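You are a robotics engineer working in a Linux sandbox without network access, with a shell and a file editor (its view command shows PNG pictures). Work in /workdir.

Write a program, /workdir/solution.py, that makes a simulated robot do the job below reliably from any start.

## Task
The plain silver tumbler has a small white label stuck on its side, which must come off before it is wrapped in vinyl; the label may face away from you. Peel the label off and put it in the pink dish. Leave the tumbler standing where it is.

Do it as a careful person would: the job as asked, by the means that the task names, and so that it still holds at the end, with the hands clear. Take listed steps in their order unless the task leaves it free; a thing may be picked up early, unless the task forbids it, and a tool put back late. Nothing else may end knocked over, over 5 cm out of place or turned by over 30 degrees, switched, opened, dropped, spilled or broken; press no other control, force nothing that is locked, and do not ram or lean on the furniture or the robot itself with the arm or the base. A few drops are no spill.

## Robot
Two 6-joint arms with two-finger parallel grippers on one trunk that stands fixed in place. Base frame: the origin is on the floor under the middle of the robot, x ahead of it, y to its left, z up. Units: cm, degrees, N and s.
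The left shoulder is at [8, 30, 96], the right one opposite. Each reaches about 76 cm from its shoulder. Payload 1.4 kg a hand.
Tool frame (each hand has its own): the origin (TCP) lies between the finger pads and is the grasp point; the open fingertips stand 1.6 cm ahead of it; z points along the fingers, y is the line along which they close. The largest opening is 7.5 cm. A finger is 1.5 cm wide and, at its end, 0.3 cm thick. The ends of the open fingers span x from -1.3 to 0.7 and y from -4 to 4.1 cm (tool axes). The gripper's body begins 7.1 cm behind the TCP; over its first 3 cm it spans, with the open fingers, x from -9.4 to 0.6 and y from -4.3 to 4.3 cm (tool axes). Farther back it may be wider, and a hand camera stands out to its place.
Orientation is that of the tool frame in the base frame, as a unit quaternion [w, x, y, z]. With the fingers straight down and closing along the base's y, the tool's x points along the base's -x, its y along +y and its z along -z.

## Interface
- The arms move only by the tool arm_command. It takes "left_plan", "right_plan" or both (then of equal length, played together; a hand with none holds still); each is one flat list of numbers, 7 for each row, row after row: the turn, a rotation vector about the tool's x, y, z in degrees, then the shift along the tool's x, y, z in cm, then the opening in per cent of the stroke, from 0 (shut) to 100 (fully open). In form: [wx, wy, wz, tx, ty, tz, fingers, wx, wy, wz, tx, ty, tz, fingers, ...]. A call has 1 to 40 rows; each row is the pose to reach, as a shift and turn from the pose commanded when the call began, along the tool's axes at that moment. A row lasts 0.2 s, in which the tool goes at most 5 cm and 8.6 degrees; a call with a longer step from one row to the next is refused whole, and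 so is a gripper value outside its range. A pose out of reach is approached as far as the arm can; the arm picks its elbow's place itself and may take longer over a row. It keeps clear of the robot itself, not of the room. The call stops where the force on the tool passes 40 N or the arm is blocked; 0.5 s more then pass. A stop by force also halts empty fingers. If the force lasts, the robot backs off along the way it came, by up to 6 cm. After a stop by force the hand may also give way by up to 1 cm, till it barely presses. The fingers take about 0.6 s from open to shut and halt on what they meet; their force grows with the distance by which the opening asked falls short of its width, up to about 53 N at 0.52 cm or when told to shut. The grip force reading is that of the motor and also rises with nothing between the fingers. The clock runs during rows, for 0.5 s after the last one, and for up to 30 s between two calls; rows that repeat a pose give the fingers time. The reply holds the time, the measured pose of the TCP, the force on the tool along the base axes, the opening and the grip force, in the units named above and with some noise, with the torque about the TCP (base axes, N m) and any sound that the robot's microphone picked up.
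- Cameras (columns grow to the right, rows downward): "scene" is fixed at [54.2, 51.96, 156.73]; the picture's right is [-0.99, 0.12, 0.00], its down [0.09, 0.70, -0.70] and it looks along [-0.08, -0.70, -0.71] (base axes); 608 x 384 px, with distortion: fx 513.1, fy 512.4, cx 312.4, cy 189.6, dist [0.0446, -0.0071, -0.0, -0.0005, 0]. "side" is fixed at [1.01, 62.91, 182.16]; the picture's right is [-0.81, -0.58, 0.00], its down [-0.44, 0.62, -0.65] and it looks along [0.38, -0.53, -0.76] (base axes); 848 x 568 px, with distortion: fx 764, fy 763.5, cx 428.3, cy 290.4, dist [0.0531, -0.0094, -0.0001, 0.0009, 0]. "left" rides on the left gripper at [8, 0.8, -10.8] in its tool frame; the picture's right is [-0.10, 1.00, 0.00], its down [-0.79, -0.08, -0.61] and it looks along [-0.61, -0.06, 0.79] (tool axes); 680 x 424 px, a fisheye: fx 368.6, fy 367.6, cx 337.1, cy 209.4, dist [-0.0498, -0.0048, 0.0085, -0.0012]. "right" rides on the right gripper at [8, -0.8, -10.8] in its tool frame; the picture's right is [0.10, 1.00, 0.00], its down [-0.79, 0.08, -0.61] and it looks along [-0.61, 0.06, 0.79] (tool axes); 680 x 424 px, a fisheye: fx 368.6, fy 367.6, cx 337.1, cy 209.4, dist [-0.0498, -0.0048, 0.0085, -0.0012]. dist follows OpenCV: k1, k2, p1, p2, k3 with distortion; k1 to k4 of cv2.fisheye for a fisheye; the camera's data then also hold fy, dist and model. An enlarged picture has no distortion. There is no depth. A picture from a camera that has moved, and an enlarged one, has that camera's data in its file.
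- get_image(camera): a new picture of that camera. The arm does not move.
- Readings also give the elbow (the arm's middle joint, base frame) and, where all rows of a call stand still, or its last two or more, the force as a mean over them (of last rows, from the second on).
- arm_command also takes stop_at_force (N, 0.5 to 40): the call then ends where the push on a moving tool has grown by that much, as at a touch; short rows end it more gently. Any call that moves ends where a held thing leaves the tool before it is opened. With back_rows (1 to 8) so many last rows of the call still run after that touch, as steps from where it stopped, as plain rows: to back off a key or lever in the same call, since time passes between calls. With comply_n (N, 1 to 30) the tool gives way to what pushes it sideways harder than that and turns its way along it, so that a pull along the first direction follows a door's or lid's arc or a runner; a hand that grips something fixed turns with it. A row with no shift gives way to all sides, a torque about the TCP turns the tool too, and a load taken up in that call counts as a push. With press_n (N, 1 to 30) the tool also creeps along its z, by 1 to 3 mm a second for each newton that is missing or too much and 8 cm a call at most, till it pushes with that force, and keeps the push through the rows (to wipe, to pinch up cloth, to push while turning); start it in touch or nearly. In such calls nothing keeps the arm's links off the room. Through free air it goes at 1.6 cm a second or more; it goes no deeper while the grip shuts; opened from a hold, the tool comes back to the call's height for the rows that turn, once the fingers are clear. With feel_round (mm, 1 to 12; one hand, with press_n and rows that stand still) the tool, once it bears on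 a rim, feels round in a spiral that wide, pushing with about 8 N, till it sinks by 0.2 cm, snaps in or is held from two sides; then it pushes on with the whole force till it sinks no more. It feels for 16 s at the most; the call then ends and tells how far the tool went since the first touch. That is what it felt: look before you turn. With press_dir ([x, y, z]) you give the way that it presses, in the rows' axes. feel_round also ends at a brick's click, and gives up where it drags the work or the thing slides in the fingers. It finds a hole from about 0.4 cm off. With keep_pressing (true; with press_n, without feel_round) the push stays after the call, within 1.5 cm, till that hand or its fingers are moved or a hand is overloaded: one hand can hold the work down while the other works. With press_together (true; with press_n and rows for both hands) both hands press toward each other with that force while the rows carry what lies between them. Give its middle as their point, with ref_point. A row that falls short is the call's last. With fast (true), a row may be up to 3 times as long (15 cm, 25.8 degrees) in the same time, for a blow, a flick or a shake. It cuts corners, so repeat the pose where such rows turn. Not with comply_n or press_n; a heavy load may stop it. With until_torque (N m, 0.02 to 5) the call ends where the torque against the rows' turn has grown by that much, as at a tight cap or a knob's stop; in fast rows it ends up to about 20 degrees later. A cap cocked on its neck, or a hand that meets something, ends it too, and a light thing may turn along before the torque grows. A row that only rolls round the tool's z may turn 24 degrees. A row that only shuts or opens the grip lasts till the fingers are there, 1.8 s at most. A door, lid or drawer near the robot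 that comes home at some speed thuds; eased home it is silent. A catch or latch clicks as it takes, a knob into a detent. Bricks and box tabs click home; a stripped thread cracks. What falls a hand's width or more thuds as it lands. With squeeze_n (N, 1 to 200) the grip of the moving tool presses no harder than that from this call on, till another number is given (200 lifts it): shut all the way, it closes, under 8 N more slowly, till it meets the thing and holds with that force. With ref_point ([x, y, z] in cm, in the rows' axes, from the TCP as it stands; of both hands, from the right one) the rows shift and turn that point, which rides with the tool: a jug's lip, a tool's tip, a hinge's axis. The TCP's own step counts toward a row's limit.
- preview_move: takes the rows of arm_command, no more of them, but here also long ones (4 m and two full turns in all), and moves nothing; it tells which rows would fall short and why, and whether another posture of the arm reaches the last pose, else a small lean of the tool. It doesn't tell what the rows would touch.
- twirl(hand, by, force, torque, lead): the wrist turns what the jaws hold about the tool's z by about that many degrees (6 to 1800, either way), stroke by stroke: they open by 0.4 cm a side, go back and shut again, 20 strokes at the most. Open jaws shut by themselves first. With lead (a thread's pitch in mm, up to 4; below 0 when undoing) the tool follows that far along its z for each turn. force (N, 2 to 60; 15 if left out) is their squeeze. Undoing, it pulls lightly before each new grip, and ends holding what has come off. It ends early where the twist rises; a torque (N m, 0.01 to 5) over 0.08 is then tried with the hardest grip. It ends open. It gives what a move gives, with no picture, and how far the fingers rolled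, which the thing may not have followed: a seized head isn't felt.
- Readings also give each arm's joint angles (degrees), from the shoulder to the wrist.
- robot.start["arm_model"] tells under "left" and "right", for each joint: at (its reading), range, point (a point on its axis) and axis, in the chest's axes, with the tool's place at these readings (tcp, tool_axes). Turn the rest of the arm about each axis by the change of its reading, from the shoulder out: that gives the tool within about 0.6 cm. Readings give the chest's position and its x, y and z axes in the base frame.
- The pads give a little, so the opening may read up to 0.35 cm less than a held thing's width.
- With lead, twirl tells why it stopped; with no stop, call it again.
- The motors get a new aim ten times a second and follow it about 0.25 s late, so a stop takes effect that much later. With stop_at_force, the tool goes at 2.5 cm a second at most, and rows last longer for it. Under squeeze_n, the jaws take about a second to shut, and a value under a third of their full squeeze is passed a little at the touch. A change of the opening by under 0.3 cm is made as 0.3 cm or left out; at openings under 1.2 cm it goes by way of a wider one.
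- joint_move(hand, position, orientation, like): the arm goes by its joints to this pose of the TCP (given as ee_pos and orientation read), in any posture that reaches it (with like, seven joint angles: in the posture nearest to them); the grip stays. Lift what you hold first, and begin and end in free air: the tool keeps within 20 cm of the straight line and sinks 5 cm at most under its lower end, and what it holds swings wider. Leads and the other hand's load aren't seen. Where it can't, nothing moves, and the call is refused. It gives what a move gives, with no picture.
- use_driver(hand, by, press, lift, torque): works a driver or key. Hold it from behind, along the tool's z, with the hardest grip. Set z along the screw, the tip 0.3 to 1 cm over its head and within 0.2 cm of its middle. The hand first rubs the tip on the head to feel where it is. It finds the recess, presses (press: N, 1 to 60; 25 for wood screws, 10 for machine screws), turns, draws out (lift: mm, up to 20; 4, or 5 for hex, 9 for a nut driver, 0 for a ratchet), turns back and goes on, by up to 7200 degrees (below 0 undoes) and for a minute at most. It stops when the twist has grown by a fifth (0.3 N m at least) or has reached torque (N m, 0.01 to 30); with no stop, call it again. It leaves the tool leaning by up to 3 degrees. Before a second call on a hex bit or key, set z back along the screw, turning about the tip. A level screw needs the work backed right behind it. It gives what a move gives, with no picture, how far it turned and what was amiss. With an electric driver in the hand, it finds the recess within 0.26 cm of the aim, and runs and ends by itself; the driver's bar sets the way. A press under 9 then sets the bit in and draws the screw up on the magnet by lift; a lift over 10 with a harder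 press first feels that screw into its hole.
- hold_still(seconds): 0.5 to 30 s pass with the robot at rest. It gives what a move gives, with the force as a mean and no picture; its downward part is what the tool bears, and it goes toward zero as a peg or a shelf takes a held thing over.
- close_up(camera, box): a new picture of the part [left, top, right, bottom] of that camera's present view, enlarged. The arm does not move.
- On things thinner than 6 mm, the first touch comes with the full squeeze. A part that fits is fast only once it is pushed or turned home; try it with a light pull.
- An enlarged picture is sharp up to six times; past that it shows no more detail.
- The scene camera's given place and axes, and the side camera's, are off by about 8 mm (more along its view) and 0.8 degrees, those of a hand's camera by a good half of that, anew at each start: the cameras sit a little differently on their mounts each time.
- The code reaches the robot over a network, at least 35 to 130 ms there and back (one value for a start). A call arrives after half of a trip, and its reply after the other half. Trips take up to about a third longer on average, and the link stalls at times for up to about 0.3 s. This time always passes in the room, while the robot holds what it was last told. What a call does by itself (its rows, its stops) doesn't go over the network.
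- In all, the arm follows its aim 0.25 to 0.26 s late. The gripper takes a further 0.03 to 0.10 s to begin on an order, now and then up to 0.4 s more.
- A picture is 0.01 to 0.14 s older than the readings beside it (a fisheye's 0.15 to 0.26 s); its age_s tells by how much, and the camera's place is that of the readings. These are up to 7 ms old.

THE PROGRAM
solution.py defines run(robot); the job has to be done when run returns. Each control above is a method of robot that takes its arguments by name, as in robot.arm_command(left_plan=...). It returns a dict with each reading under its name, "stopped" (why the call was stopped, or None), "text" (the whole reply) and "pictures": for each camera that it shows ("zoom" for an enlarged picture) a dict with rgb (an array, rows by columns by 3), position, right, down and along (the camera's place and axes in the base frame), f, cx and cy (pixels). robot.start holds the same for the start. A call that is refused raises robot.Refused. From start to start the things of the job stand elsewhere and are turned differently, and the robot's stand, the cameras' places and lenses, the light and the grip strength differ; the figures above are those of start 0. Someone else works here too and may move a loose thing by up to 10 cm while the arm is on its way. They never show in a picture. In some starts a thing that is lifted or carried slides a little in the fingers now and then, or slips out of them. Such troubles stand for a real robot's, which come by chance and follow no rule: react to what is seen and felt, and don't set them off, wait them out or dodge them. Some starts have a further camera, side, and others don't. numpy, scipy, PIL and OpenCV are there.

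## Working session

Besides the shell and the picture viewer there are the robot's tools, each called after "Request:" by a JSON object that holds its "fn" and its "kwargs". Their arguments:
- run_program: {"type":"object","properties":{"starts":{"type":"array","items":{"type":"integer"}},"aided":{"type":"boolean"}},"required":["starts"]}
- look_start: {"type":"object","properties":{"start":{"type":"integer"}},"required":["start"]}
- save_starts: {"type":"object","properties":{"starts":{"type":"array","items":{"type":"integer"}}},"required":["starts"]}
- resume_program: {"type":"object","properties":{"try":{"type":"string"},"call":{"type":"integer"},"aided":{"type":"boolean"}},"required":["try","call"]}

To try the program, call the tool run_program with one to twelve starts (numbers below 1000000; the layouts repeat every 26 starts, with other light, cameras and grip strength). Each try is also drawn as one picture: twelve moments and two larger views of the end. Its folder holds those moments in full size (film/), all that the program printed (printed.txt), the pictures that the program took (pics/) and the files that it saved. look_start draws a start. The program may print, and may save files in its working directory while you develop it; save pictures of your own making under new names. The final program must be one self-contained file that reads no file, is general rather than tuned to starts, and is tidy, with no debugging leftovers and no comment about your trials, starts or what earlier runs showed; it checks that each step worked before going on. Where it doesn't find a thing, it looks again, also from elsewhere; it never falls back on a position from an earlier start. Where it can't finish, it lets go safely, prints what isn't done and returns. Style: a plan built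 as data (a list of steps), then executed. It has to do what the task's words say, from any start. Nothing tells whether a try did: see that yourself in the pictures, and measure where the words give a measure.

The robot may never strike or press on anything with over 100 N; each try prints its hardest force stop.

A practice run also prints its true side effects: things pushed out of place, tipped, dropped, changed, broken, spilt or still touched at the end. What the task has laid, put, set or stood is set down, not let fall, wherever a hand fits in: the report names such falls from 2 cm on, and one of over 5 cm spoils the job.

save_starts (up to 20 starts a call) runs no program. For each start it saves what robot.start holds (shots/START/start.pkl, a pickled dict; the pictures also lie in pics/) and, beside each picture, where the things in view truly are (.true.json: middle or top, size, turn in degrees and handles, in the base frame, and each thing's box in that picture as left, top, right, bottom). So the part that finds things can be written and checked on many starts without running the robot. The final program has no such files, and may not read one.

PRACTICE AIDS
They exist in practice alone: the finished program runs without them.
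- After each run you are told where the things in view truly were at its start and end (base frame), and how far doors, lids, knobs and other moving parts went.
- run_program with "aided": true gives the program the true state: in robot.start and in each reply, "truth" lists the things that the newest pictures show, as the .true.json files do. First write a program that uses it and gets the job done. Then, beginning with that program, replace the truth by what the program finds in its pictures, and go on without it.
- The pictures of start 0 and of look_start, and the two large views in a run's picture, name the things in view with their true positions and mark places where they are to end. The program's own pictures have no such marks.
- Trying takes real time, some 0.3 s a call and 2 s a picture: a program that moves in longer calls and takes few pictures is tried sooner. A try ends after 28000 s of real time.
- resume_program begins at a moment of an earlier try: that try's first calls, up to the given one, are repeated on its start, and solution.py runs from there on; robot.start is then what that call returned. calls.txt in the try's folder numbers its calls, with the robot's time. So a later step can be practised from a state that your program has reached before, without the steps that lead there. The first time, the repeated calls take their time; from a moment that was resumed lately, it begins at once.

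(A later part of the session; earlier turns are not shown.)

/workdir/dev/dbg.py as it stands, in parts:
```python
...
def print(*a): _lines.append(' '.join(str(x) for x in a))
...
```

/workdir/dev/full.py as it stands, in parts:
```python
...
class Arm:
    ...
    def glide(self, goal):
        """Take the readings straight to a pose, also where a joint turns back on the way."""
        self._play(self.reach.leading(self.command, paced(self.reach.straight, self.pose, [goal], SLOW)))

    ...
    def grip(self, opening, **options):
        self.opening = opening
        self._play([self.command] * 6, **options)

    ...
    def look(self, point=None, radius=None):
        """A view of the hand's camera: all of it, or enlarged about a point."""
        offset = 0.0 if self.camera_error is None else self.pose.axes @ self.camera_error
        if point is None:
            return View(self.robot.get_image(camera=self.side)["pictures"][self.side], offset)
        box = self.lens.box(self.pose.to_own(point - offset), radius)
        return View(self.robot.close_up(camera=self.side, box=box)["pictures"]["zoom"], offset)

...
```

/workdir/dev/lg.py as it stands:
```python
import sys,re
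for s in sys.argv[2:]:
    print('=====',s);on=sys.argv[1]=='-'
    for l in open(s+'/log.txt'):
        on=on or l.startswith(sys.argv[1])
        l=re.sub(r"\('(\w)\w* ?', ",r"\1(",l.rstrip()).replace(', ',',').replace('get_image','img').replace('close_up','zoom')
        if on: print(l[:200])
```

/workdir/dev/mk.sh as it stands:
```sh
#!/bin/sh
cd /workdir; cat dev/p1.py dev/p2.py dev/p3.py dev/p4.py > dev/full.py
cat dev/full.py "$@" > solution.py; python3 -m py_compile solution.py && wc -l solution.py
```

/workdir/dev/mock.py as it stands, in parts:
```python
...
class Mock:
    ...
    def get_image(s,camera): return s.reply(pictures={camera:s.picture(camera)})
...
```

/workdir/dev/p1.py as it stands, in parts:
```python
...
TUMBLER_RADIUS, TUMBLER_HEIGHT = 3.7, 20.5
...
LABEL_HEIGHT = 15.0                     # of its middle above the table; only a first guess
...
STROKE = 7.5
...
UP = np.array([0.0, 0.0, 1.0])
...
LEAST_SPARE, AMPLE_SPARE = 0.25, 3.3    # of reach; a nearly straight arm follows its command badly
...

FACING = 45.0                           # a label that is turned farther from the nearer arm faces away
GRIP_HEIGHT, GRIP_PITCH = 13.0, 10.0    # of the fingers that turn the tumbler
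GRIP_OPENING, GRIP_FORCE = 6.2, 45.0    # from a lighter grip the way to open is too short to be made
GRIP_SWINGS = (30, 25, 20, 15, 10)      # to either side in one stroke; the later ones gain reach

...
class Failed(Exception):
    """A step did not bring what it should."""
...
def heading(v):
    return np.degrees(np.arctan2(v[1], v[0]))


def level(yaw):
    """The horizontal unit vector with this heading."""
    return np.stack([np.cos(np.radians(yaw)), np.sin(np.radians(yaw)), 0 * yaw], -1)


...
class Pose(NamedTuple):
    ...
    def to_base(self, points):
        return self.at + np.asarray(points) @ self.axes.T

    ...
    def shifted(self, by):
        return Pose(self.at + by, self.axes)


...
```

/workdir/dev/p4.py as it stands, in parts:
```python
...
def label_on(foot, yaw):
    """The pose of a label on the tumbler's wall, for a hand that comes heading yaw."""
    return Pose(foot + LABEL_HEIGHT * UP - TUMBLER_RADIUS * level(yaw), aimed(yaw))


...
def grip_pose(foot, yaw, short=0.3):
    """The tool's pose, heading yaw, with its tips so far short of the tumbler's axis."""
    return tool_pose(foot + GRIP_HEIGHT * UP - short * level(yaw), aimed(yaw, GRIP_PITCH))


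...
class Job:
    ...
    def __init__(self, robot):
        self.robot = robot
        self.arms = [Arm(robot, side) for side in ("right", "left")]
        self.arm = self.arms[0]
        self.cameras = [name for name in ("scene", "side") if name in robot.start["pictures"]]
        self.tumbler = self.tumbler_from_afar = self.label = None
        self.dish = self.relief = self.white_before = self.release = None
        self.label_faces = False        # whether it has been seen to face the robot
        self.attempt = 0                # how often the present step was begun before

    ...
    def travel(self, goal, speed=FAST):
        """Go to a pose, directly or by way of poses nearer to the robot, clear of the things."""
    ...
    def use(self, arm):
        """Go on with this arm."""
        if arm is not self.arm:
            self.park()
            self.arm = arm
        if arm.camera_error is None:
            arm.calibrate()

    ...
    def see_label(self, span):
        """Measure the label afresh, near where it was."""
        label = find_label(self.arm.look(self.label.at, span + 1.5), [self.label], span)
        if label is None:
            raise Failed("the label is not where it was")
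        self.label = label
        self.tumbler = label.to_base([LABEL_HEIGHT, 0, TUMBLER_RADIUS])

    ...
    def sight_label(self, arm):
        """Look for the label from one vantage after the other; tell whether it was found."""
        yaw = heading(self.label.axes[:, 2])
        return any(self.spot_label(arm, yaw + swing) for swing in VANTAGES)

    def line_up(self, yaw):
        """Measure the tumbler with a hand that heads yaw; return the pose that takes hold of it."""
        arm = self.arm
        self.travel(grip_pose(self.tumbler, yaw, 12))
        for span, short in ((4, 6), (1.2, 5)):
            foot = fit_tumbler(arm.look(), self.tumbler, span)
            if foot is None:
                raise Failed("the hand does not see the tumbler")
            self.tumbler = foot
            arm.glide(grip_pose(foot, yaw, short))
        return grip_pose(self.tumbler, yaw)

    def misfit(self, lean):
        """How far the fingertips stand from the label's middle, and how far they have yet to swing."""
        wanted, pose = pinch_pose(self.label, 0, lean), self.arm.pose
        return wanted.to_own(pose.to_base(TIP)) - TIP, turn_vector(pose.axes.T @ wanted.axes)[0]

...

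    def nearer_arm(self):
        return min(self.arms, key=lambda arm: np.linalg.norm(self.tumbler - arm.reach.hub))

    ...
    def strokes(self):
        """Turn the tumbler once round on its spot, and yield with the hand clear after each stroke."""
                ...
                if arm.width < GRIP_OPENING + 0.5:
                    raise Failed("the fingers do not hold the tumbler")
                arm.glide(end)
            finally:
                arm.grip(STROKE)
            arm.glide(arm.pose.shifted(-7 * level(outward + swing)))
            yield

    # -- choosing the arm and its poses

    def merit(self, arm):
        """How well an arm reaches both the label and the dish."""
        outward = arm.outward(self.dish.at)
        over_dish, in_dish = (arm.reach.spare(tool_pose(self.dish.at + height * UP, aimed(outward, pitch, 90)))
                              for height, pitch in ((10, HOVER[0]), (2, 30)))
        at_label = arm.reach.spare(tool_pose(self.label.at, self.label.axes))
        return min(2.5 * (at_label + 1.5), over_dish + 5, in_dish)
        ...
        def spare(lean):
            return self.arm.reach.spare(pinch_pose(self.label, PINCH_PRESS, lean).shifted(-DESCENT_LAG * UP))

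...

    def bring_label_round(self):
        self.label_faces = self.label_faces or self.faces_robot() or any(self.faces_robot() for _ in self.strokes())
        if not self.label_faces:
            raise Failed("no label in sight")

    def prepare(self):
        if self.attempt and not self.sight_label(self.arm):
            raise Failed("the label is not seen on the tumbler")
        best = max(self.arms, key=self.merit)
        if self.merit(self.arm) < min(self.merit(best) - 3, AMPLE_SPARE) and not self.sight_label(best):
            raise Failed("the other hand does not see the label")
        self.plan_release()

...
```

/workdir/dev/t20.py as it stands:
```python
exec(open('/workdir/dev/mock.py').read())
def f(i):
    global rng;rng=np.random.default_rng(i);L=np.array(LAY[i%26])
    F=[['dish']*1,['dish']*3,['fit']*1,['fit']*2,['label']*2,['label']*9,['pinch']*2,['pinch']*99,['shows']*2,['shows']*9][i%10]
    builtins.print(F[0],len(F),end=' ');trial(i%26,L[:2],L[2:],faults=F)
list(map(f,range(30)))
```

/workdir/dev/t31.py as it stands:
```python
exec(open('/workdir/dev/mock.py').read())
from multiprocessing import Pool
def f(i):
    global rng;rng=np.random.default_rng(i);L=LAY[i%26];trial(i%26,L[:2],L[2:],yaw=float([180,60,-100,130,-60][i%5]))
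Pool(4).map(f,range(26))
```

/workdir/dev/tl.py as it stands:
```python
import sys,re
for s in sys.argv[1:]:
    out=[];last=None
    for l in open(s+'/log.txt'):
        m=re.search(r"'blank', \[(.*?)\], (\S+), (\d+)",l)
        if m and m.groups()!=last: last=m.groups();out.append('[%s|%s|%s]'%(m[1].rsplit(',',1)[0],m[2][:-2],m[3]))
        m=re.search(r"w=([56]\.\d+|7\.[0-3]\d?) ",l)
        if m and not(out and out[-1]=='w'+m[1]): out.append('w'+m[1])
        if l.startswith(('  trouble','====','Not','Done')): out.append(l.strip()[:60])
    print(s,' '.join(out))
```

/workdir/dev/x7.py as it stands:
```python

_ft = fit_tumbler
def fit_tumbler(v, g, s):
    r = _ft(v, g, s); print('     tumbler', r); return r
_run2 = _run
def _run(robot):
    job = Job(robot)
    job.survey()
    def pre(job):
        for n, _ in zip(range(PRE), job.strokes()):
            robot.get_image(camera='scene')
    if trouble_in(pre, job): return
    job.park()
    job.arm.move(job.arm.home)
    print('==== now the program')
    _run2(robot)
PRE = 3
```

```bash
cd /workdir && python3 - <<'E'
def sub(f,a,b):
    s=open(f).read();assert s.count(a)==1,(f,a,s.count(a));open(f,'w').write(s.replace(a,b))
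sub('dev/p1.py','''FACING = 45.0                           # a label that is turned farther from the nearer arm faces away''','''FACING = 30.0                           # a label that is turned farther than this is brought round''')
sub('dev/p1.py','''GRIP_SWINGS = (30, 25, 20, 15, 10)      # to either side in one stroke; the later ones gain reach''','''GRIP_SWINGS = (10, 15, 20, 25, 30)      # to either side in one stroke, as far as the reach allows''')
s=open('dev/p4.py').read()
a=s.index('    def line_up(self, yaw):');b=s.index('    def misfit(self, lean):')
s=s[:a]+s[b:]
a=s.index('    def nearer_arm(self):');b=s.index('    # -- choosing the arm and its poses')
s=s[:a]+'''    def turn_wanted(self):
        """How far the tumbler has to turn for its label to face the robot; a half turn if none is seen."""
        self.label = label_on(self.tumbler, 0.0)
        return -heading(self.label.axes[:, 2]) if self.sight_label(self.arm) else 180.0

    def line_up(self, yaw):
        """Bring the open fingers before the tumbler, heading yaw, and measure it."""
        self.arm.opening = STROKE
        self.travel(grip_pose(self.tumbler, yaw, 12))
        for span, short in ((4, 6), (1.2, 5)):
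            foot = fit_tumbler(self.arm.look(), self.tumbler, span)
            if foot is None:
                raise Failed("the hand does not see the tumbler")
            self.tumbler = foot
            self.arm.glide(grip_pose(foot, yaw, short))
        if self.tumbler_spot is None:
            self.tumbler_spot = self.tumbler

    def turn_tumbler(self, by):
        """Turn the tumbler on its spot, by as much of an angle as one stroke gives; return how much."""
        arm = min(self.arms, key=lambda arm: np.linalg.norm(self.tumbler - arm.reach.hub))
        outward = arm.outward(self.tumbler)
        swings = [swing for swing in GRIP_SWINGS
                  if arm.reach.spare(grip_pose(self.tumbler, outward + swing)) > AMPLE_SPARE]
        if not swings:
            raise Failed("the tumbler stands too far off to be turned")
        swing = np.clip(by / 2, -max(swings), max(swings))
        self.use(arm)
        self.line_up(outward - swing)
        arm.glide(grip_pose(self.tumbler, outward - swing))
        try:
            arm.grip(GRIP_OPENING, squeeze_n=GRIP_FORCE)
            if arm.width < GRIP_OPENING + 0.5:
                raise Failed("the fingers do not hold the tumbler")
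            drift = np.clip(self.tumbler - self.tumbler_spot, -1, 1) * [1, 1, 0]
            arm.glide(grip_pose(self.tumbler - drift, outward + swing))
        finally:
            arm.grip(STROKE)
        arm.glide(arm.pose.shifted(-7 * level(outward + swing)))
        return 2 * abs(swing)

'''+s[b:]
a=s.index('    def bring_label_round(self):');b=s.index('    def prepare(self):')
s=s[:a]+'''    def bring_label_round(self):
        turned = 0.0
        while not self.label_faces and abs(by := self.turn_wanted()) > FACING:
            if turned > 360:
                raise Failed("no label in sight")
            turned += self.turn_tumbler(by)
        self.label_faces = True

'''+s[b:]
s=s.replace("self.tumbler = self.tumbler_from_afar = self.label = None","self.tumbler = self.tumbler_from_afar = self.tumbler_spot = self.label = None")
open('dev/p4.py','w').write(s)
sub('dev/x7.py',"""        for n, _ in zip(range(PRE), job.strokes()):
            robot.get_image(camera='scene')
""","""        for by in PRE[int(abs(robot.start['left_ee_pos'][0] + robot.start['right_ee_pos'][1]) * 100) % len(PRE)]:
            job.turn_tumbler(by)
            robot.get_image(camera='scene')
""")
sub('dev/x7.py',"PRE = 3","PRE = [(60, 60, 60), (-60, -60), (50,), (60, 35), (-45,)]")
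E
sh dev/mk.sh; OMP_NUM_THREADS=1 timeout 300 python3 dev/t31.py | sort -n | cut -c1-150; sh dev/mk.sh dev/dbg.py dev/x7.py
```

```text
1235 solution.py
0 [67. 10.] [52. -9.] Done t 156 room 4.4 pitch 4 turned 180 drop [-1.3  0.5  2.8]  
1 [72.  5.] [ 67. -23.] Done t 109 room 4.4 pitch 4 turned -60 drop [-0.7 -1.5  2.8]  
2 [72.  5.] [ 77. -13.] Done t 131 room 4.2 pitch 4 turned 100 drop [ 0.2 -0.1  4.1]  
3 [72.  0.] [ 60. -24.] Done t 233 room 2.3 pitch 4 turned 221 drop [-1.2 -0.8  3. ]  
4 [72. 10.] [ 77. -10.] Done t 116 room 3.8 pitch 5 turned 60 drop [-1.3 -0.4  5. ]  
5 [72.  0.] [60. -6.] Done t 172 room 1.1 pitch 5 turned 161 drop [-1.1 -0.8  2.8]  
6 [77. 10.] [64.  2.] Done t 90 room 0.6 pitch 6 turned -30 drop [-0.6 -1.5  3. ]  
7 [72. 10.] [60. -6.] Done t 117 room 4.4 pitch 4 turned 100 drop [-1.1 -0.1  3.1]  
8 [72.  5.] [ 76. -17.] Done t 188 room 4.4 pitch 4 turned 230 drop [-0.7  0.5  4.2]  
9 [72.  5.] [ 74. -15.] Done t 114 room 4.1 pitch 4 turned 60 drop [-0.1  1.8  3.8]  
10 [72.  5.] [58. -6.] Done t 158 room 1.8 pitch 4 turned 180 drop [0.9 1.4 2.9]  
11 [77.  0.] [59. -8.] Not done: find the label, tu t 44 room 9.0 pitch 0  drop None  [('find the label', 'the tumbler stands too far off to be turned
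12 [77.  5.] [ 61. -19.] Not done: find the label, tu t 41 room 9.0 pitch 0  drop None  [('find the label', 'the tumbler stands too far off to be turn
13 [77.  5.] [ 69. -19.] Not done: find the label, tu t 41 room 9.0 pitch 0  drop None  [('find the label', 'the tumbler stands too far off to be turn
14 [77.  5.] [ 80. -12.] Not done: find the label, tu t 44 room 9.0 pitch 0  drop None  [('find the label', 'the tumbler stands too far off to be turn
15 [72. 10.] [65. -8.] Done t 164 room 4.4 pitch 4 turned 180 drop [-0.1 -0.1  4.1]  
16 [72.  5.] [65. -8.] Done t 108 room 4.3 pitch 4 turned -60 drop [-0.   0.5  4.1]  
17 [67.  5.] [ 56. -11.] Done t 125 room 2.8 pitch 4 turned 100 drop [0.9 1.3 3.1]  
18 [72.  5.] [ 72. -10.] Done t 198 room 4.3 pitch 4 turned 230 drop [ 0.1 -1.   4. ]  
19 [72. 10.] [54.  1.] Done t 105 room 1.8 pitch 4 turned 60 drop [1.5 1.2 2.8]  
20 [67.  5.] [ 69. -12.] Done t 164 room 4.2 pitch 4 turned 180 drop [-0.6 -0.   3.2]  
21 [72.  5.] [ 65. -19.] Done t 114 room 4.4 pitch 4 turned -60 drop [-1.3 -0.9  3. ]  
22 [72.  0.] [ 63. -14.] Done t 138 room 1.2 pitch 4 turned 100 drop [-1.3 -0.8  2.9]  
23 [77.  5.] [ 71. -24.] Not done: find the label, tu t 77 room 4.2 pitch 0 turned 20 drop None  [('find the label', 'the tumbler stands too far off t
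24 [67. 10.] [63. -2.] Done t 100 room 2.7 pitch 4 turned 60 drop [-0.   1.2  3.5]  
25 [67.  5.] [ 50. -13.] Done t 152 room 4.4 pitch 4 turned 180 drop [-1.2 -0.8  2.9]  
1328 solution.py
```

Request:
{"fn": "run_program", "kwargs": {"starts": [2,8,29,32,41,50], "aided": true}}

```text
start 2: the program ran to its end; ended at 326 s after 188 calls; force stops 0; side effects: none; picture: runs/050_start2/film.png
truly, at the start (base frame, cm): size label middle [68.3, 5.0, 95.0], turned -90.0 degrees; scrap dish middle [77.4, -12.9, 81.5], turned 147.0 degrees; blank tumbler middle [72.0, 5.0, 90.2], turned -180.0 degrees; vinyl wad middle [76.1, -12.1, 81.1], turned 147.0 degrees; vinyl wad middle [78.3, -13.6, 81.0], turned 147.0 degrees; resin ball middle [80.2, 42.9, 82.3], turned -90.0 degrees; vinyl squeegee middle [79.0, -45.1, 80.5], turned -82.0 degrees
truly, at the end (base frame, cm): size label middle [76.9, -14.0, 81.0], turned 178.0 degrees; scrap dish middle [77.5, -12.9, 81.5], turned 147.0 degrees; blank tumbler middle [70.8, 3.9, 90.2], turned 173.0 degrees
truly, parts that move: weeding pen button slides from 0 (shut) to 5 (open) mm: -0 at the start, -0 to -0 on the way, -0 at the end

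start 8: the program ran to its end; ended at 163 s after 92 calls; force stops 0; side effects: none; picture: runs/050_start8/film.png
truly, at the start (base frame, cm): size label middle [68.3, 5.0, 95.0], turned -90.0 degrees; scrap dish middle [76.2, -17.0, 81.5], turned -119.0 degrees; vinyl wad middle [75.5, -18.3, 81.1], turned -119.0 degrees; vinyl wad middle [76.8, -16.1, 81.0], turned -119.0 degrees; blank tumbler middle [72.0, 5.0, 90.2], turned -180.0 degrees; resin ball middle [80.2, 42.9, 82.3], turned -90.0 degrees; vinyl squeegee middle [79.0, -45.1, 80.5], turned -82.0 degrees
truly, at the end (base frame, cm): size label middle [74.8, -16.2, 80.4], turned 24.0 degrees; scrap dish middle [76.2, -17.0, 81.5], turned -119.0 degrees; vinyl wad middle [75.5, -18.4, 81.1], turned -119.0 degrees; blank tumbler middle [71.8, 5.5, 90.2], turned 178.0 degrees; vinyl wad middle [76.8, -16.1, 81.0], turned -119.0 degrees
truly, parts that move: weeding pen button slides from 0 (shut) to 5 (open) mm: -0 at the start, -0 to -0 on the way, -0 at the end

start 29: the program ran to its end; ended at 450 s after 236 calls; force stops 0; side effects: size label was let fall 2 cm into its place; picture: runs/050_start29/film.png
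truly, at the start (base frame, cm): size label middle [68.3, 0.0, 95.0], turned -90.0 degrees; scrap dish middle [60.1, -23.7, 81.5], turned -160.0 degrees; vinyl wad middle [58.7, -24.2, 81.1], turned -160.0 degrees; vinyl wad middle [61.2, -23.4, 81.0], turned -160.0 degrees; resin ball middle [80.2, 37.9, 82.3], turned -90.0 degrees; blank tumbler middle [72.0, 0.0, 90.2], turned -180.0 degrees
truly, at the end (base frame, cm): size label middle [59.3, -22.2, 80.4], turned -23.0 degrees; scrap dish middle [60.3, -24.0, 81.5], turned -158.0 degrees; vinyl wad middle [58.9, -24.5, 81.1], turned -158.0 degrees; vinyl wad middle [61.3, -23.5, 81.0], turned -158.0 degrees
truly, parts that move: weeding pen button slides from 0 (shut) to 5 (open) mm: -0 at the start, -0 to -0 on the way, -0 at the end
  trouble: stopped in row 11 (right hand): the held thing left the tool; the commanded pose is now the measure

start 32: the program ran to its end; ended at 172 s after 96 calls; force stops 0; side effects: none; picture: runs/050_start32/film.png
truly, at the start (base frame, cm): size label middle [73.3, 10.0, 95.0], turned -90.0 degrees; scrap dish middle [64.3, 2.1, 81.5], turned -26.0 degrees; vinyl wad middle [63.3, 2.6, 81.0], turned -26.0 degrees; vinyl wad middle [65.6, 1.5, 81.1], turned -26.0 degrees; blank tumbler middle [77.0, 10.0, 90.2], turned -180.0 degrees
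truly, at the end (base frame, cm): size label middle [63.6, 0.9, 80.8], turned -31.0 degrees; scrap dish middle [64.3, 2.1, 81.5], turned -25.0 degrees; vinyl wad middle [63.4, 2.6, 81.0], turned -25.0 degrees; vinyl wad middle [65.7, 1.5, 81.1], turned -25.0 degrees; blank tumbler middle [77.3, 10.0, 90.2], turned -170.0 degrees
truly, parts that move: weeding pen button slides from 0 (shut) to 5 (open) mm: -0 at the start, -0 to -0 on the way, -0 at the end
  trouble: the hand does not see the tumbler

start 41: the program ran to its end; ended at 296 s after 160 calls; force stops 0; side effects: size label was let fall 2 cm into its place; picture: runs/050_start41/film.png
truly, at the start (base frame, cm): size label middle [68.3, 10.0, 95.0], turned -90.0 degrees; scrap dish middle [65.1, -7.5, 81.5], turned -147.0 degrees; vinyl wad middle [63.9, -8.3, 81.1], turned -147.0 degrees; vinyl wad middle [66.1, -7.0, 81.0], turned -147.0 degrees; blank tumbler middle [72.0, 10.0, 90.2], turned -180.0 degrees; vinyl squeegee middle [79.0, -40.1, 80.5], turned -82.0 degrees
truly, at the end (base frame, cm): size label middle [66.6, -8.8, 80.4], turned -77.0 degrees; scrap dish middle [65.2, -7.6, 81.5], turned -147.0 degrees; vinyl wad middle [64.0, -8.4, 81.1], turned -147.0 degrees; vinyl wad middle [66.2, -7.1, 81.0], turned -147.0 degrees; blank tumbler middle [73.6, 9.1, 90.2], turned 166.0 degrees
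truly, parts that move: weeding pen button slides from 0 (shut) to 5 (open) mm: -0 at the start, -0 to -0 on the way, -0 at the end

start 50: the program ran to its end; ended at 148 s after 80 calls; force stops 0; side effects: none; picture: runs/050_start50/film.png
truly, at the start (base frame, cm): size label middle [63.3, 10.0, 95.0], turned -90.0 degrees; scrap dish middle [63.0, -2.2, 81.5], turned -20.0 degrees; blank tumbler middle [67.0, 10.0, 90.2], turned -180.0 degrees; vinyl wad middle [62.0, -1.8, 81.0], turned -20.0 degrees; vinyl squeegee middle [74.0, -40.1, 80.5], turned -82.0 degrees; vinyl wad middle [64.4, -2.7, 81.1], turned -20.0 degrees; resin ball middle [75.2, 47.9, 82.3], turned -90.0 degrees; tumbler cradle middle [79.5, -27.0, 82.1], turned -90.0 degrees; vinyl overhang middle [79.2, 20.1, 83.6], its own corners [[78.7, 20.2, 80.0], [78.7, 20.2, 80.0], [79.6, 19.9, 80.0], [79.6, 19.9, 80.0]], 39% lying open; paint brush middle [79.5, -48.0, 80.4], turned -2.0 degrees
truly, at the end (base frame, cm): size label middle [63.3, -1.6, 80.8], turned -21.0 degrees; scrap dish middle [63.0, -2.2, 81.5], turned -20.0 degrees; vinyl wad middle [62.0, -1.8, 81.0], turned -20.0 degrees; vinyl squeegee middle [74.0, -40.1, 80.5], turned -82.0 degrees; blank tumbler middle [67.8, 9.1, 90.2], turned 177.0 degrees; vinyl wad middle [64.4, -2.7, 81.1], turned -21.0 degrees; tumbler cradle middle [79.5, -27.0, 82.1], turned -90.0 degrees; resin ball middle [75.2, 47.9, 82.3], turned -90.0 degrees; vinyl overhang middle [79.2, 20.1, 83.6], its own corners [[78.7, 20.2, 80.0], [78.7, 20.2, 80.0], [79.6, 19.9, 80.0], [79.6, 19.9, 80.0]], 39% lying open; paint brush middle [79.5, -48.0, 80.4], turned -2.0 degrees
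truly, parts that move: weeding pen button slides from 0 (shut) to 5 (open) mm: -0 at the start, -0 to -0 on the way, -0 at the end
```

```bash
cd /workdir && python3 dev/tl.py runs/050_start* | sed -E 's/ w7\.[0-9]+//g'; python3 dev/lg.py 'carry it' runs/050_start29 runs/050_start41 | sed -E 's/,s\(\[[0-9.]+,-[0-9.]+,81.5\][^)]*\)//; s/,b\([^)]*\)//' | grep -v img | cut -c1-150 | grep -vE "^(take|see|Done)"; grep -B8 "does not see" runs/050_start32/log.txt | cut -c1-110
```

```text
runs/050_start2 [72.0, 5.0|-180|0] [71.3, 4.7|-122|0] [71.0, 4.4|-90|0] ==== now the program [70.1, 4.1|-32|0] [70.1, 4.1|24|0] [70.2, 4.2|83|0] [70.2, 4.2|141|0] w6.94 [70.8, 3.9|173|0] [70.8, 3.9|173|0] [70.8, 3.9|173|0] Done: the label lies in the pink dish and the tumbler stands
runs/050_start29 [72.0, 0.0|-180|0] [73.1, 0.5|-118|0] [73.3, 0.8|-88|0] ==== now the program [72.7, 0.6|-51|0] [73.3, 0.9|-3|0] [73.0, 0.8|35|0] [72.8, 0.6|80|0] w6.76 w6.18 trouble: stopped in row 11 (right hand): the held thing left [74.9, 1.2|125|0] [73.9, 1.4|146|0] w6.76 w6.55 [74.4, 1.2|180|0] [74.4, 1.2|180|0] [74.4, 1.2|180|0] Done: the label lies in the pink dish and the tumbler stands
runs/050_start32 [77.0, 10.0|-180|0] [77.4, 9.5|-140|0] ==== now the program trouble: the hand does not see the tumbler [77.3, 9.9|-169|0] [77.4, 9.9|-169|1] [77.3, 10.0|-170|0] Done: the label lies in the pink dish and the tumbler stands
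runs/050_start41 [72.0, 10.0|-180|0] [72.6, 9.4|-123|0] [72.7, 9.5|-65|0] [72.6, 9.5|-7|0] ==== now the program [73.3, 9.3|51|0] [73.7, 9.3|108|0] [73.5, 9.2|166|0] [73.6, 9.1|166|1] [73.6, 9.1|166|0] Done: the label lies in the pink dish and the tumbler stands
runs/050_start50 [67.0, 10.0|-180|0] [68.0, 9.2|139|0] ==== now the program [67.7, 9.1|178|0] [67.9, 9.1|177|1] [67.8, 9.1|177|0] Done: the label lies in the pink dish and the tumbler stands
runs/050_start8 [72.0, 5.0|-180|0] [72.0, 5.7|137|0] ==== now the program [71.8, 5.5|179|0] [71.8, 5.6|178|0] [71.8, 5.5|178|0] Done: the label lies in the pink dish and the tumbler stands
===== runs/050_start29
carry it to the dish
  #216 t=414.7 left [54.14,-18.52,91.52] w=1.57  [s([54.5,-19.4,92.5])]
     dish [ 61.24 -22.98  78.45] tilt [ 3.19 -0.37] tip [-5.66  4.31 12.85] pitch 0 low 6.33 plan [-2.1  2.1] [-1.4  1.4] [-30.  27. -90.] spare 9.5
set it down in the dish
  #218 t=418.4 left [56.95,-19.69,85.58] w=1.57  [s([57.1,-20.9,86.4])]
     glide miss [ 0.07  0.26 -0.79] [-0.56 -0.29 -0.27]
     tip [-3.34  2.83  6.75] moved [ 0.44 -0.02  0.11]
  #220 t=420.6 left [58.24,-20.18,83.42] w=1.57  [s([58.4,-21.5,84.2])]
     glide miss [ 0.03  0.15 -0.47] [-0.19 -0.32 -0.23]
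  #221 t=422.2 left [58.44,-20.54,83.48] w=1.57  [s([58.7,-21.8,83.9])]
     glide miss [-0.03  0.05 -0.65] [-0.23 -0.19 -0.1 ]
     tip [-1.8   2.12  4.13] moved [-0.11 -0.26  0.26]
  #223 t=424.0 left [58.61,-21.0,83.46] w=1.57  [s([59.1,-22.1,83.7])]
     glide miss [-0.04  0.1  -0.79] [-0.42 -0.3  -0.12]
     tip [-1.56  1.95  3.91] moved [-0.12 -0.26  0.03]
  #225 t=425.8 left [58.79,-21.51,83.75] w=1.57  [s([59.3,-22.6,83.9])]
     glide miss [-0.04  0.13 -0.67] [-0.58 -0.2  -0.06]
     tip [-1.19  1.39  4.05] moved [-0.26  0.1   0.01]
  #227 t=427.4 left [58.64,-21.39,83.28] w=1.57  [s([59.1,-22.6,83.3])]
     glide miss [ 0.06  0.12 -0.75] [-0.43 -0.02  0.01]
  #228 t=429.5 left [58.68,-21.47,83.58] w=2.15  [s([59.4,-22.4,80.4])]
  #229 t=432.1 left [58.59,-21.37,86.55] w=2.15  [s([59.3,-22.2,80.4])]
     glide miss [-0.1   0.11 -1.06] [-1.06 -0.1   0.31]
  #230 t=441.1 left [57.83,-19.28,97.47] w=2.15  [s([59.3,-22.2,80.4])]
  #231 t=442.3 left [57.82,-19.3,97.51] w=2.15  [s([59.3,-22.2,80.4])]
     dish [ 60.85 -23.84  79.19] tilt [-0.34 -0.76] tip [-2.12  3.26 17.53] pitch 32 low 4.02 plan [-2.1  2.1] [-1.4  1.4] [-30.  27. -90.] spare 0.9
  #233 zoom [s([59.3,-22.2,80.4],-23.0,0)]
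     white 4.00
  #234 t=450.1 left [39.8,29.95,100.21] w=2.15  [s([59.3,-22.2,80.4])]
===== runs/050_start41
carry it to the dish
  #139 t=261.0 left [58.58,-4.56,93.09] w=1.56  [s([57.9,-4.5,95.3])]
     dish [66.47 -7.34 77.05] tilt [0.24 4.15] tip [-7.54  2.3  15.59] pitch -7 low 8.75 plan [-2.1  0.7] [-0.7  0.7] [-17.  42. -75.] spare 6.3
  #141 t=263.4 left [60.71,-5.53,91.1] w=1.56  [s([59.9,-5.8,93.2])]
     dish [66.49 -7.14 77.34] tilt [0.47 4.25] tip [-5.28  1.17 13.4 ] pitch -4 low 7.84 plan [-2.1  0.7] [0. 0.] [-17.  36. -75.] spare 8.5
set it down in the dish
  #143 t=266.8 left [62.46,-5.69,85.43] w=1.56  [s([62.0,-6.0,87.3])]
     glide miss [-0.07 -0.03 -0.06] [0.07 0.11 0.1 ]
     tip [-3.61  0.93  7.39] moved [0.51 0.02 0.22]
  #145 t=269.2 left [63.69,-5.96,83.17] w=1.56  [s([63.3,-6.3,84.9])]
     glide miss [-0.13 -0.05 -0.06] [-0.   -0.12  0.16]
  #146 t=270.8 left [64.45,-6.19,83.1] w=1.56  [s([64.2,-6.7,84.4])]
     glide miss [-0.14 -0.02 -0.22] [-0.21 -0.25  0.21]
     tip [-1.58  0.43  4.52] moved [0.09 0.02 0.31]
  #148 t=272.5 left [65.46,-6.39,83.31] w=1.56  [s([65.3,-7.0,84.4])]
     glide miss [0.03 0.02 0.24] [ 0.3  -0.23 -0.01]
     tip [-0.25  0.17  4.44] moved [-0.43  0.09  0.16]
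  #150 t=274.5 left [65.99,-6.74,83.43] w=1.56  [s([65.8,-7.4,84.1])]
     glide miss [ 0.19 -0.16  0.72] [0.64 0.13 0.11]
     tip [ 0.34 -0.16  4.21] moved [-0.2   0.01  0.18]
  #152 t=276.2 left [65.5,-6.73,82.54] w=1.56  [s([65.4,-7.1,83.2])]
     glide miss [-0.08 -0.15  0.04] [ 0.03  0.09 -0.14]
  #153 t=278.2 left [65.55,-6.7,82.54] w=2.16  [s([66.6,-8.8,80.4])]
  #154 t=280.8 left [65.56,-6.68,86.33] w=2.16  [s([66.6,-8.8,80.4])]
     glide miss [ 0.    0.02 -0.22] [-0.35  0.15  0.1 ]
  #155 t=289.5 left [65.34,-6.12,93.79] w=2.16  [s([66.6,-8.8,80.4])]
     dish [65.3  -7.04 77.79] tilt [1.37 2.87] tip [ 0.5   0.66 15.2 ] pitch 28 low 3.90 plan [-2.1  0.7] [0. 0.] [-17.  36. -75.] spare 3.4
  #157 zoom [s([66.6,-8.8,80.4],-77.0,0)]
     white 3.98
  #158 t=296.2 left [39.77,29.82,101.44] w=2.16  [s([66.6,-8.8,80.4])]
     label-tip [-9.42 -0.65 21.88] rot [ 44.35 -18.99  11.27] at [74.95  7.58 93.5 ] spare 12.8
  #32 t=56.8 left [64.08, 14.81, 92.33] w=7.5  [('size ', [74.6, 7.1, 95.0])]
  #33 get_image [('size ', [74.6, 7.1, 95.0], -50.0, 90), ('scrap', [64.3, 2.1, 81.5], -26.0, 0), ('blank', [7
     tumbler [73.64  4.19 78.22]
  #34 t=61.1 left [68.16, 9.4, 91.44] w=7.5  [('size ', [74.6, 7.1, 95.0])]
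     glide miss [ 0.04  0.05 -0.15] [ 0.01  0.02 -0.02]
  #35 get_image [('size ', [74.6, 7.1, 95.0], -50.0, 90), ('scrap', [64.3, 2.1, 81.5], -26.0, 0), ('blank', [7
     tumbler None
  trouble: the hand does not see the tumbler
```

```bash
cd /workdir && python3 - <<'E'
def sub(f,a,b):
    s=open(f).read();assert s.count(a)==1,(f,a,s.count(a));open(f,'w').write(s.replace(a,b))
sub('dev/p4.py',"label.to_base([LABEL_HEIGHT, 0, TUMBLER_RADIUS])","label.at + TUMBLER_RADIUS * level(heading(label.axes[:, 2])) - LABEL_HEIGHT * UP")
E
sh dev/mk.sh; cat dev/t19.py; (OMP_NUM_THREADS=1 timeout 500 python3 dev/t20.py > /tmp/t20.txt 2>&1 &  OMP_NUM_THREADS=1 timeout 500 python3 dev/t19.py tum 0 26 > /tmp/t19t.txt 2>&1 & OMP_NUM_THREADS=1 timeout 500 python3 dev/t19.py dish 0 26 > /tmp/t19d.txt 2>&1 & wait); cut -c1-210 /tmp/t20.txt; cut -c1-200 /tmp/t19t.txt
```

```text
1235 solution.py
exec(open('/workdir/dev/mock.py').read())
from multiprocessing import Pool
def f(i):
    global rng;rng=np.random.default_rng(i);L=np.array(LAY[i%26]);what=sys.argv[1]
    while 1:
        by=level(rng.uniform(0,360))[:2]*rng.uniform(5,10);t,d=L[:2]+by*(what=='tum'),L[2:]+by*(what=='dish')
        if np.linalg.norm(t-d)>11 and 50<d[0]<82 and t[0]<78: break
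    trial(i%26,L[:2],L[2:],event=(rng.uniform(0,48 if what=='dish' else 25),what,by))
Pool(2).map(f,range(int(sys.argv[2]),int(sys.argv[3])))
dish 1 0 [67. 10.] [52. -9.] Done t 76 room 6.3 pitch 4  drop [-1.4 -0.8  2.8]  [('find the tumbl', 'no pink dish in sight')]
dish 3 1 [72.  5.] [ 67. -23.] Not done: find the tumbler a t 15 room 9.0 pitch 0  drop None  [('find the tumbl', 'no pink dish in sight'), ('find the tumbl', 'no pink dish in sight'), ('find the tumbl', 'no pi
fit 1 2 [72.  5.] [ 77. -13.] Done t 81 room 4.3 pitch 4  drop [0.2 0.3 4.1]  [('look into the ', 'the hand does not see the dish')]
fit 2 3 [72.  0.] [ 60. -24.] Done t 90 room 5.1 pitch 4  drop [-1.3  0.4  2.8]  [('look into the ', 'the hand does not see the dish'), ('look into the ', 'the hand does not see the dish')]
label 2 4 [72. 10.] [ 77. -10.] Done t 143 room 3.8 pitch 5 turned -0 drop [-1.4 -0.6  4.9]  
label 9 5 [72.  0.] [60. -6.] Done t 317 room 0.9 pitch 4 turned 371 drop [1.6 1.  2.8]  
pinch 2 6 [77. 10.] [64.  2.] Done t 64 room 2.9 pitch 4  drop [-0.4 -1.6  2. ]  
pinch 99 7 [72. 10.] [60. -6.] Not done: pinch the label; p t 106 room 6.2 pitch 0  drop None  [('pinch the labe', 'the fingers hold no label (opening 0.0 cm)'), ('pinch the labe', 'the fingers hold no label (o
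shows 2 8 [72.  5.] [ 76. -17.] Done t 64 room 4.8 pitch 4  drop [-0.8  1.   3.9]  
shows 9 9 [72.  5.] [ 74. -15.] Done t 71 room 4.1 pitch 4  drop [0.3 1.2 3.9]  
dish 1 10 [72.  5.] [58. -6.] Done t 81 room 4.5 pitch 4  drop [-0.4  1.7  2.8]  [('find the tumbl', 'no pink dish in sight')]
dish 3 11 [77.  0.] [59. -8.] Not done: find the tumbler a t 15 room 9.0 pitch 0  drop None  [('find the tumbl', 'no pink dish in sight'), ('find the tumbl', 'no pink dish in sight'), ('find the tumbl', 'no pin
fit 1 12 [77.  5.] [ 61. -19.] Done t 96 room 6.3 pitch 4  drop [-0.  -0.2  4.3]  [('look into the ', 'the hand does not see the dish')]
fit 2 13 [77.  5.] [ 69. -19.] Done t 99 room 6.2 pitch 5  drop [-0.5  0.8  3. ]  [('look into the ', 'the hand does not see the dish'), ('look into the ', 'the hand does not see the dish')]
label 2 14 [77.  5.] [ 80. -12.] Done t 97 room 4.7 pitch 5  drop [-1.9  0.2  3.9]  [('find the label', 'the tumbler stands too far off to be turned')]
label 9 15 [72. 10.] [65. -8.] Done t 335 room 4.4 pitch 4 turned 361 drop [ 0.2 -0.1  4.1]  [('find the label', 'no label in sight')]
pinch 2 16 [72.  5.] [65. -8.] Done t 66 room 5.9 pitch 4  drop [-0.4 -1.6  2.8]  
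pinch 99 17 [67.  5.] [ 56. -11.] Not done: pinch the label; p t 106 room 4.8 pitch 0  drop None  [('pinch the labe', 'the fingers hold no label (opening 0.0 cm)'), ('pinch the labe', 'the fingers hold no label
shows 2 18 [72.  5.] [ 72. -10.] Done t 71 room 4.4 pitch 4  drop [ 0.1 -0.5  3.9]  
shows 9 19 [72. 10.] [54.  1.] Done t 67 room 1.9 pitch 6  drop [-1.5 -0.6  2.7] ['seen 0.9'] 
dish 1 20 [67.  5.] [ 69. -12.] Done t 72 room 5.5 pitch 4  drop [-0.1 -0.2  3.8]  [('find the tumbl', 'no pink dish in sight')]
dish 3 21 [72.  5.] [ 65. -19.] Not done: find the tumbler a t 15 room 9.0 pitch 0  drop None  [('find the tumbl', 'no pink dish in sight'), ('find the tumbl', 'no pink dish in sight'), ('find the tumbl', 'no p
fit 1 22 [72.  0.] [ 63. -14.] Done t 78 room 6.3 pitch 4  drop [-1.3 -1.   2.8]  [('look into the ', 'the hand does not see the dish')]
fit 2 23 [77.  5.] [ 71. -24.] Done t 91 room 6.2 pitch 5  drop [ 0.7 -1.5  3.5]  [('look into the ', 'the hand does not see the dish'), ('look into the ', 'the hand does not see the dish')]
label 2 24 [67. 10.] [63. -2.] Done t 76 room 2.7 pitch 4  drop [-0.   1.2  3.5]  
label 9 25 [67.  5.] [ 50. -13.] Done t 318 room 4.4 pitch 4 turned 361 drop [-1.3 -1.4  3. ]  [('find the label', 'no label in sight')]
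pinch 2 0 [67. 10.] [52. -9.] Done t 66 room 6.3 pitch 4  drop [-0.2  1.3  3.3]  
pinch 99 1 [72.  5.] [ 67. -23.] Not done: pinch the label; p t 103 room 6.2 pitch 0  drop None  [('pinch the labe', 'the fingers hold no label (opening 0.0 cm)'), ('pinch the labe', 'the fingers hold no label 
shows 2 2 [72.  5.] [ 77. -13.] Done t 65 room 4.5 pitch 4  drop [0.2 0.5 4.1]  
shows 9 3 [72.  0.] [ 60. -24.] Done t 67 room 6.2 pitch 4  drop [-0.9 -0.4  1.6]  
0 [67. 10.] [52. -9.] Done t 71 room 2.8 pitch 4  drop [-0.7  1.2  2.8] ['moved tum [-4. -5.] at 2'] 
4 [72. 10.] [ 77. -10.] Not done: set the fingertips t 109 room 6.2 pitch 0  drop None ['moved tum [ 5. -1.] at 15'] [('set the finger', 'the fingertips are [-0.2  0.1 -2.1] cm and 0.0 degrees off the
1 [72.  5.] [ 67. -23.] Done t 64 room 5.3 pitch 4  drop [ 0.7 -1.3  3.3] ['moved tum [-10.  -1.] at 8'] 
5 [72.  0.] [60. -6.] Done t 66 room 0.6 pitch 5  drop [-1.3 -0.2  3. ] ['moved tum [ 3. -9.] at 16'] 
2 [72.  5.] [ 77. -13.] Done t 79 room 4.8 pitch 5  drop [-0.3  0.4  2.4] ['moved tum [-0.  6.] at 21'] [('set the finger', 'the label is not where it was')]
3 [72.  0.] [ 60. -24.] Done t 83 room 4.8 pitch 8  drop [-1.2 -0.7  2.8] ['moved tum [5. 3.] at 21'] [('set the finger', 'the label is not where it was')]
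6 [77. 10.] [64.  2.] Done t 82 room 2.9 pitch 4  drop [-1.3 -0.1  2.9] ['moved tum [-5.  5.] at 27'] [('set the finger', 'the label is not where it was')]
8 [72.  5.] [ 76. -17.] Done t 65 room 4.3 pitch 4  drop [-0.8  0.6  4.3] ['moved tum [-5.  9.] at 9'] 
7 [72. 10.] [60. -6.] Done t 65 room 4.1 pitch 4  drop [-0.7 -1.4  3. ] ['moved tum [ 1. -6.] at 10'] 
12 [77.  5.] [ 61. -19.] Done t 77 room 6.3 pitch 4  drop [-0.  -0.3  4. ] ['moved tum [-0. 10.] at 11'] 
9 [72.  5.] [ 74. -15.] Done t 70 room 6.3 pitch 4  drop [-0.6 -0.3  3.7] ['moved tum [ 4. -5.] at 16'] [('set the finger', 'the label is not where it was')]
13 [77.  5.] [ 69. -19.] Done t 87 room 5.0 pitch 4  drop [0.9 1.  3.3] ['moved tum [-4. -3.] at 24'] [('set the finger', 'the label is not where it was')]
10 [72.  5.] [58. -6.] Done t 85 room 3.3 pitch 4  drop [-0.2  1.1  3. ] ['moved tum [ 6. -2.] at 22'] [('set the finger', 'the label is not where it was')]
14 [77.  5.] [ 80. -12.] Done t 79 room 2.7 pitch 4  drop [-1.3 -0.3  4.4] ['moved tum [-5. -6.] at 21'] [('set the finger', 'the label is not where it was')]
11 [77.  0.] [59. -8.] Done t 72 room 2.7 pitch 4  drop [0.7 1.1 3.1] ['moved tum [-4. -3.] at 10'] 
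15 [72. 10.] [65. -8.] Done t 73 room 5.2 pitch 4  drop [0.  0.6 4. ] ['moved tum [-3.  4.] at 16'] 
16 [72.  5.] [65. -8.] Done t 102 room 6.3 pitch 4  drop [ 0.4 -0.5  3.7] ['moved tum [6. 4.] at 17'] [('set the finger', 'the fingertips are [-0.2  0.1 -2.1] cm and 0.0 degrees off the label')]
20 [67.  5.] [ 69. -12.] Done t 71 room 6.3 pitch 4  drop [-0.6  0.4  2.9] ['moved tum [-1.  7.] at 3'] 
17 [67.  5.] [ 56. -11.] Done t 73 room 4.6 pitch 4  drop [1.  1.6 3. ] ['moved tum [ 3. -5.] at 17'] 
21 [72.  5.] [ 65. -19.] Done t 72 room 6.3 pitch 4  drop [-1.3  0.   2.8] ['moved tum [ 2. -8.] at 18'] [('set the finger', 'the label is not where it was')]
18 [72.  5.] [ 72. -10.] Done t 65 room 4.4 pitch 4  drop [ 0.8 -1.2  3.9] ['moved tum [-7.  5.] at 9'] 
22 [72.  0.] [ 63. -14.] Done t 70 room 5.1 pitch 4  drop [-1.4  0.4  2.8] ['moved tum [-4.  4.] at 3'] 
19 [72. 10.] [54.  1.] Done t 66 room 6.3 pitch 4  drop [-0.6  2.1  2.8] ['moved tum [-8.  5.] at 9'] 
23 [77.  5.] [ 71. -24.] Done t 64 room 6.3 pitch 4  drop [ 0.  -1.6  3.2] ['moved tum [-3. -8.] at 3'] 
24 [67. 10.] [63. -2.] Done t 65 room 5.5 pitch 4  drop [-0.5 -1.1  1.8] ['moved tum [-3.  6.] at 14'] 
25 [67.  5.] [ 50. -13.] Done t 75 room 6.3 pitch 4  drop [0.7 1.1 3.2] ['moved tum [3. 4.] at 10'] 
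```

```bash
cd /workdir && cut -c1-190 /tmp/t19d.txt | sed -E 's/room.*drop/drop/'; awk 'length>120{print FILENAME": "FNR": "length}' solution.py; python3 -m pyflakes solution.py 2>&1 | head; python3 - <<'E'
import re,ast
s=open('/workdir/solution.py').read();t=ast.parse(s)
names=set()
for n in ast.walk(t):
    if isinstance(n,(ast.FunctionDef,ast.ClassDef)): names.add(n.name)
    if isinstance(n,ast.Name) and n.id.isupper(): names.add(n.id)
print([n for n in names if len(re.findall(r'\b'+n+r'\b',s))<2])
E
```

```text
4 [72. 10.] [ 77. -10.] Done t 74 drop [0.3 1.2 2.5] ['moved dish [-5. -4.] at 42'] 
0 [67. 10.] [52. -9.] Done t 75 drop [0.5 1.2 2.6] ['moved dish [5. 1.] at 44', 'seen 0.8'] 
1 [72.  5.] [ 67. -23.] Done t 69 drop [-1.3 -0.9  2.8] ['moved dish [-10.  -1.] at 8'] 
5 [72.  0.] [60. -6.] Done t 87 drop [-0.6 -0.6  4. ] ['moved dish [ 3. -9.] at 25', 'seen 0.4'] [('carry it to th', 'the hand does not see the dish')]
2 [72.  5.] [ 77. -13.] Done t 67 drop [-1.3 -0.4  5. ] ['moved dish [-0.  6.] at 41'] 
6 [77. 10.] [64.  2.] Done t 66 drop [-1.4 -0.8  2.7] ['moved dish [-7. -2.] at 19', 'seen 0.9'] 
3 [72.  0.] [ 60. -24.] Done t 74 drop [-1.1 -0.9  2.7] ['moved dish [5. 3.] at 42'] 
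8 [72.  5.] [ 76. -17.] Done t 67 drop [ 0.1 -1.   3.6] ['moved dish [-5.  9.] at 17', 'seen 0.7'] 
7 [72. 10.] [60. -6.] Done t 75 drop [1.  1.3 2.8] ['moved dish [-7. -7.] at 42', 'seen 0.8'] 
12 [77.  5.] [ 61. -19.] Done t 92 drop [-1.2 -0.6  3.2] ['moved dish [-0. 10.] at 11', 'seen 0.6'] [('look into the ', 'the hand does not see the dish')]
9 [72.  5.] [ 74. -15.] Done t 90 drop [-1.2  0.4  3.4] ['moved dish [ 4. -5.] at 31', 'seen 0.6'] [('carry it to th', 'the hand does not see the dish')]
13 [77.  5.] [ 69. -19.] Done t 87 drop [ 0.1 -1.   4. ] ['moved dish [ 6. -7.] at 40', 'seen 0.5'] [('carry it to th', 'the hand does not see the dish')]
10 [72.  5.] [58. -6.] Done t 70 drop [1.4 0.6 3.6] ['moved dish [ 6. -2.] at 43', 'seen 0.7'] 
14 [77.  5.] [ 80. -12.] Done t 73 drop [-0.1 -0.5  5.2] ['moved dish [-3. -9.] at 31'] 
11 [77.  0.] [59. -8.] Done t 75 drop [-0.5 -0.9  3.1] ['moved dish [5. 5.] at 29'] 
16 [72.  5.] [65. -8.] Done t 68 drop [-1.3  0.2  2.9] ['moved dish [-7. -3.] at 9'] 
15 [72. 10.] [65. -8.] Done t 73 drop [ 0.  -1.1  3. ] ['moved dish [-3. -8.] at 17', 'seen 0.7'] 
17 [67.  5.] [ 56. -11.] Done t 71 drop [ 0.5 -0.3  4.6] ['moved dish [ 3. -5.] at 29'] 
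20 [67.  5.] [ 69. -12.] Done t 68 drop [-0.2  0.4  4.2] ['moved dish [5. 5.] at 20'] 
21 [72.  5.] [ 65. -19.] Done t 65 drop [-1.3 -0.6  2.7] ['moved dish [ 2. -8.] at 40', 'seen 0.6'] 
18 [72.  5.] [ 72. -10.] Done t 67 drop [-0.3 -1.4  2.9] ['moved dish [-7.  5.] at 14', 'seen 0.9'] 
22 [72.  0.] [ 63. -14.] Done t 68 drop [-1.3 -0.4  2.8] ['moved dish [-4.  4.] at 8', 'seen 0.9'] 
19 [72. 10.] [54.  1.] Done t 76 drop [-0.8 -0.5  3.4] ['moved dish [-1.  5.] at 18', 'seen 0.6'] 
23 [77.  5.] [ 71. -24.] Done t 79 drop [-1.1 -0.9  2.8] ['moved dish [-3. -8.] at 8', 'seen 0.5'] [('look into the ', 'the hand does not see the dish')]
24 [67. 10.] [63. -2.] Done t 71 drop [-0.4 -1.3  2.9] ['moved dish [-7. -3.] at 28'] 
25 [67.  5.] [ 50. -13.] Done t 76 drop [0.1 1.6 2.6] ['moved dish [3. 4.] at 16'] 
python3.13: No module named pyflakes
['run']
```

```bash
cd /workdir && sh dev/mk.sh && cmp solution.py dev/full.py && grep -nE "open\(|truth|np\.save|imwrite|TODO" solution.py; md5sum solution.py
```

```text
1235 solution.py
d48c6e14c48e316ad906848027036bc3  solution.py
```

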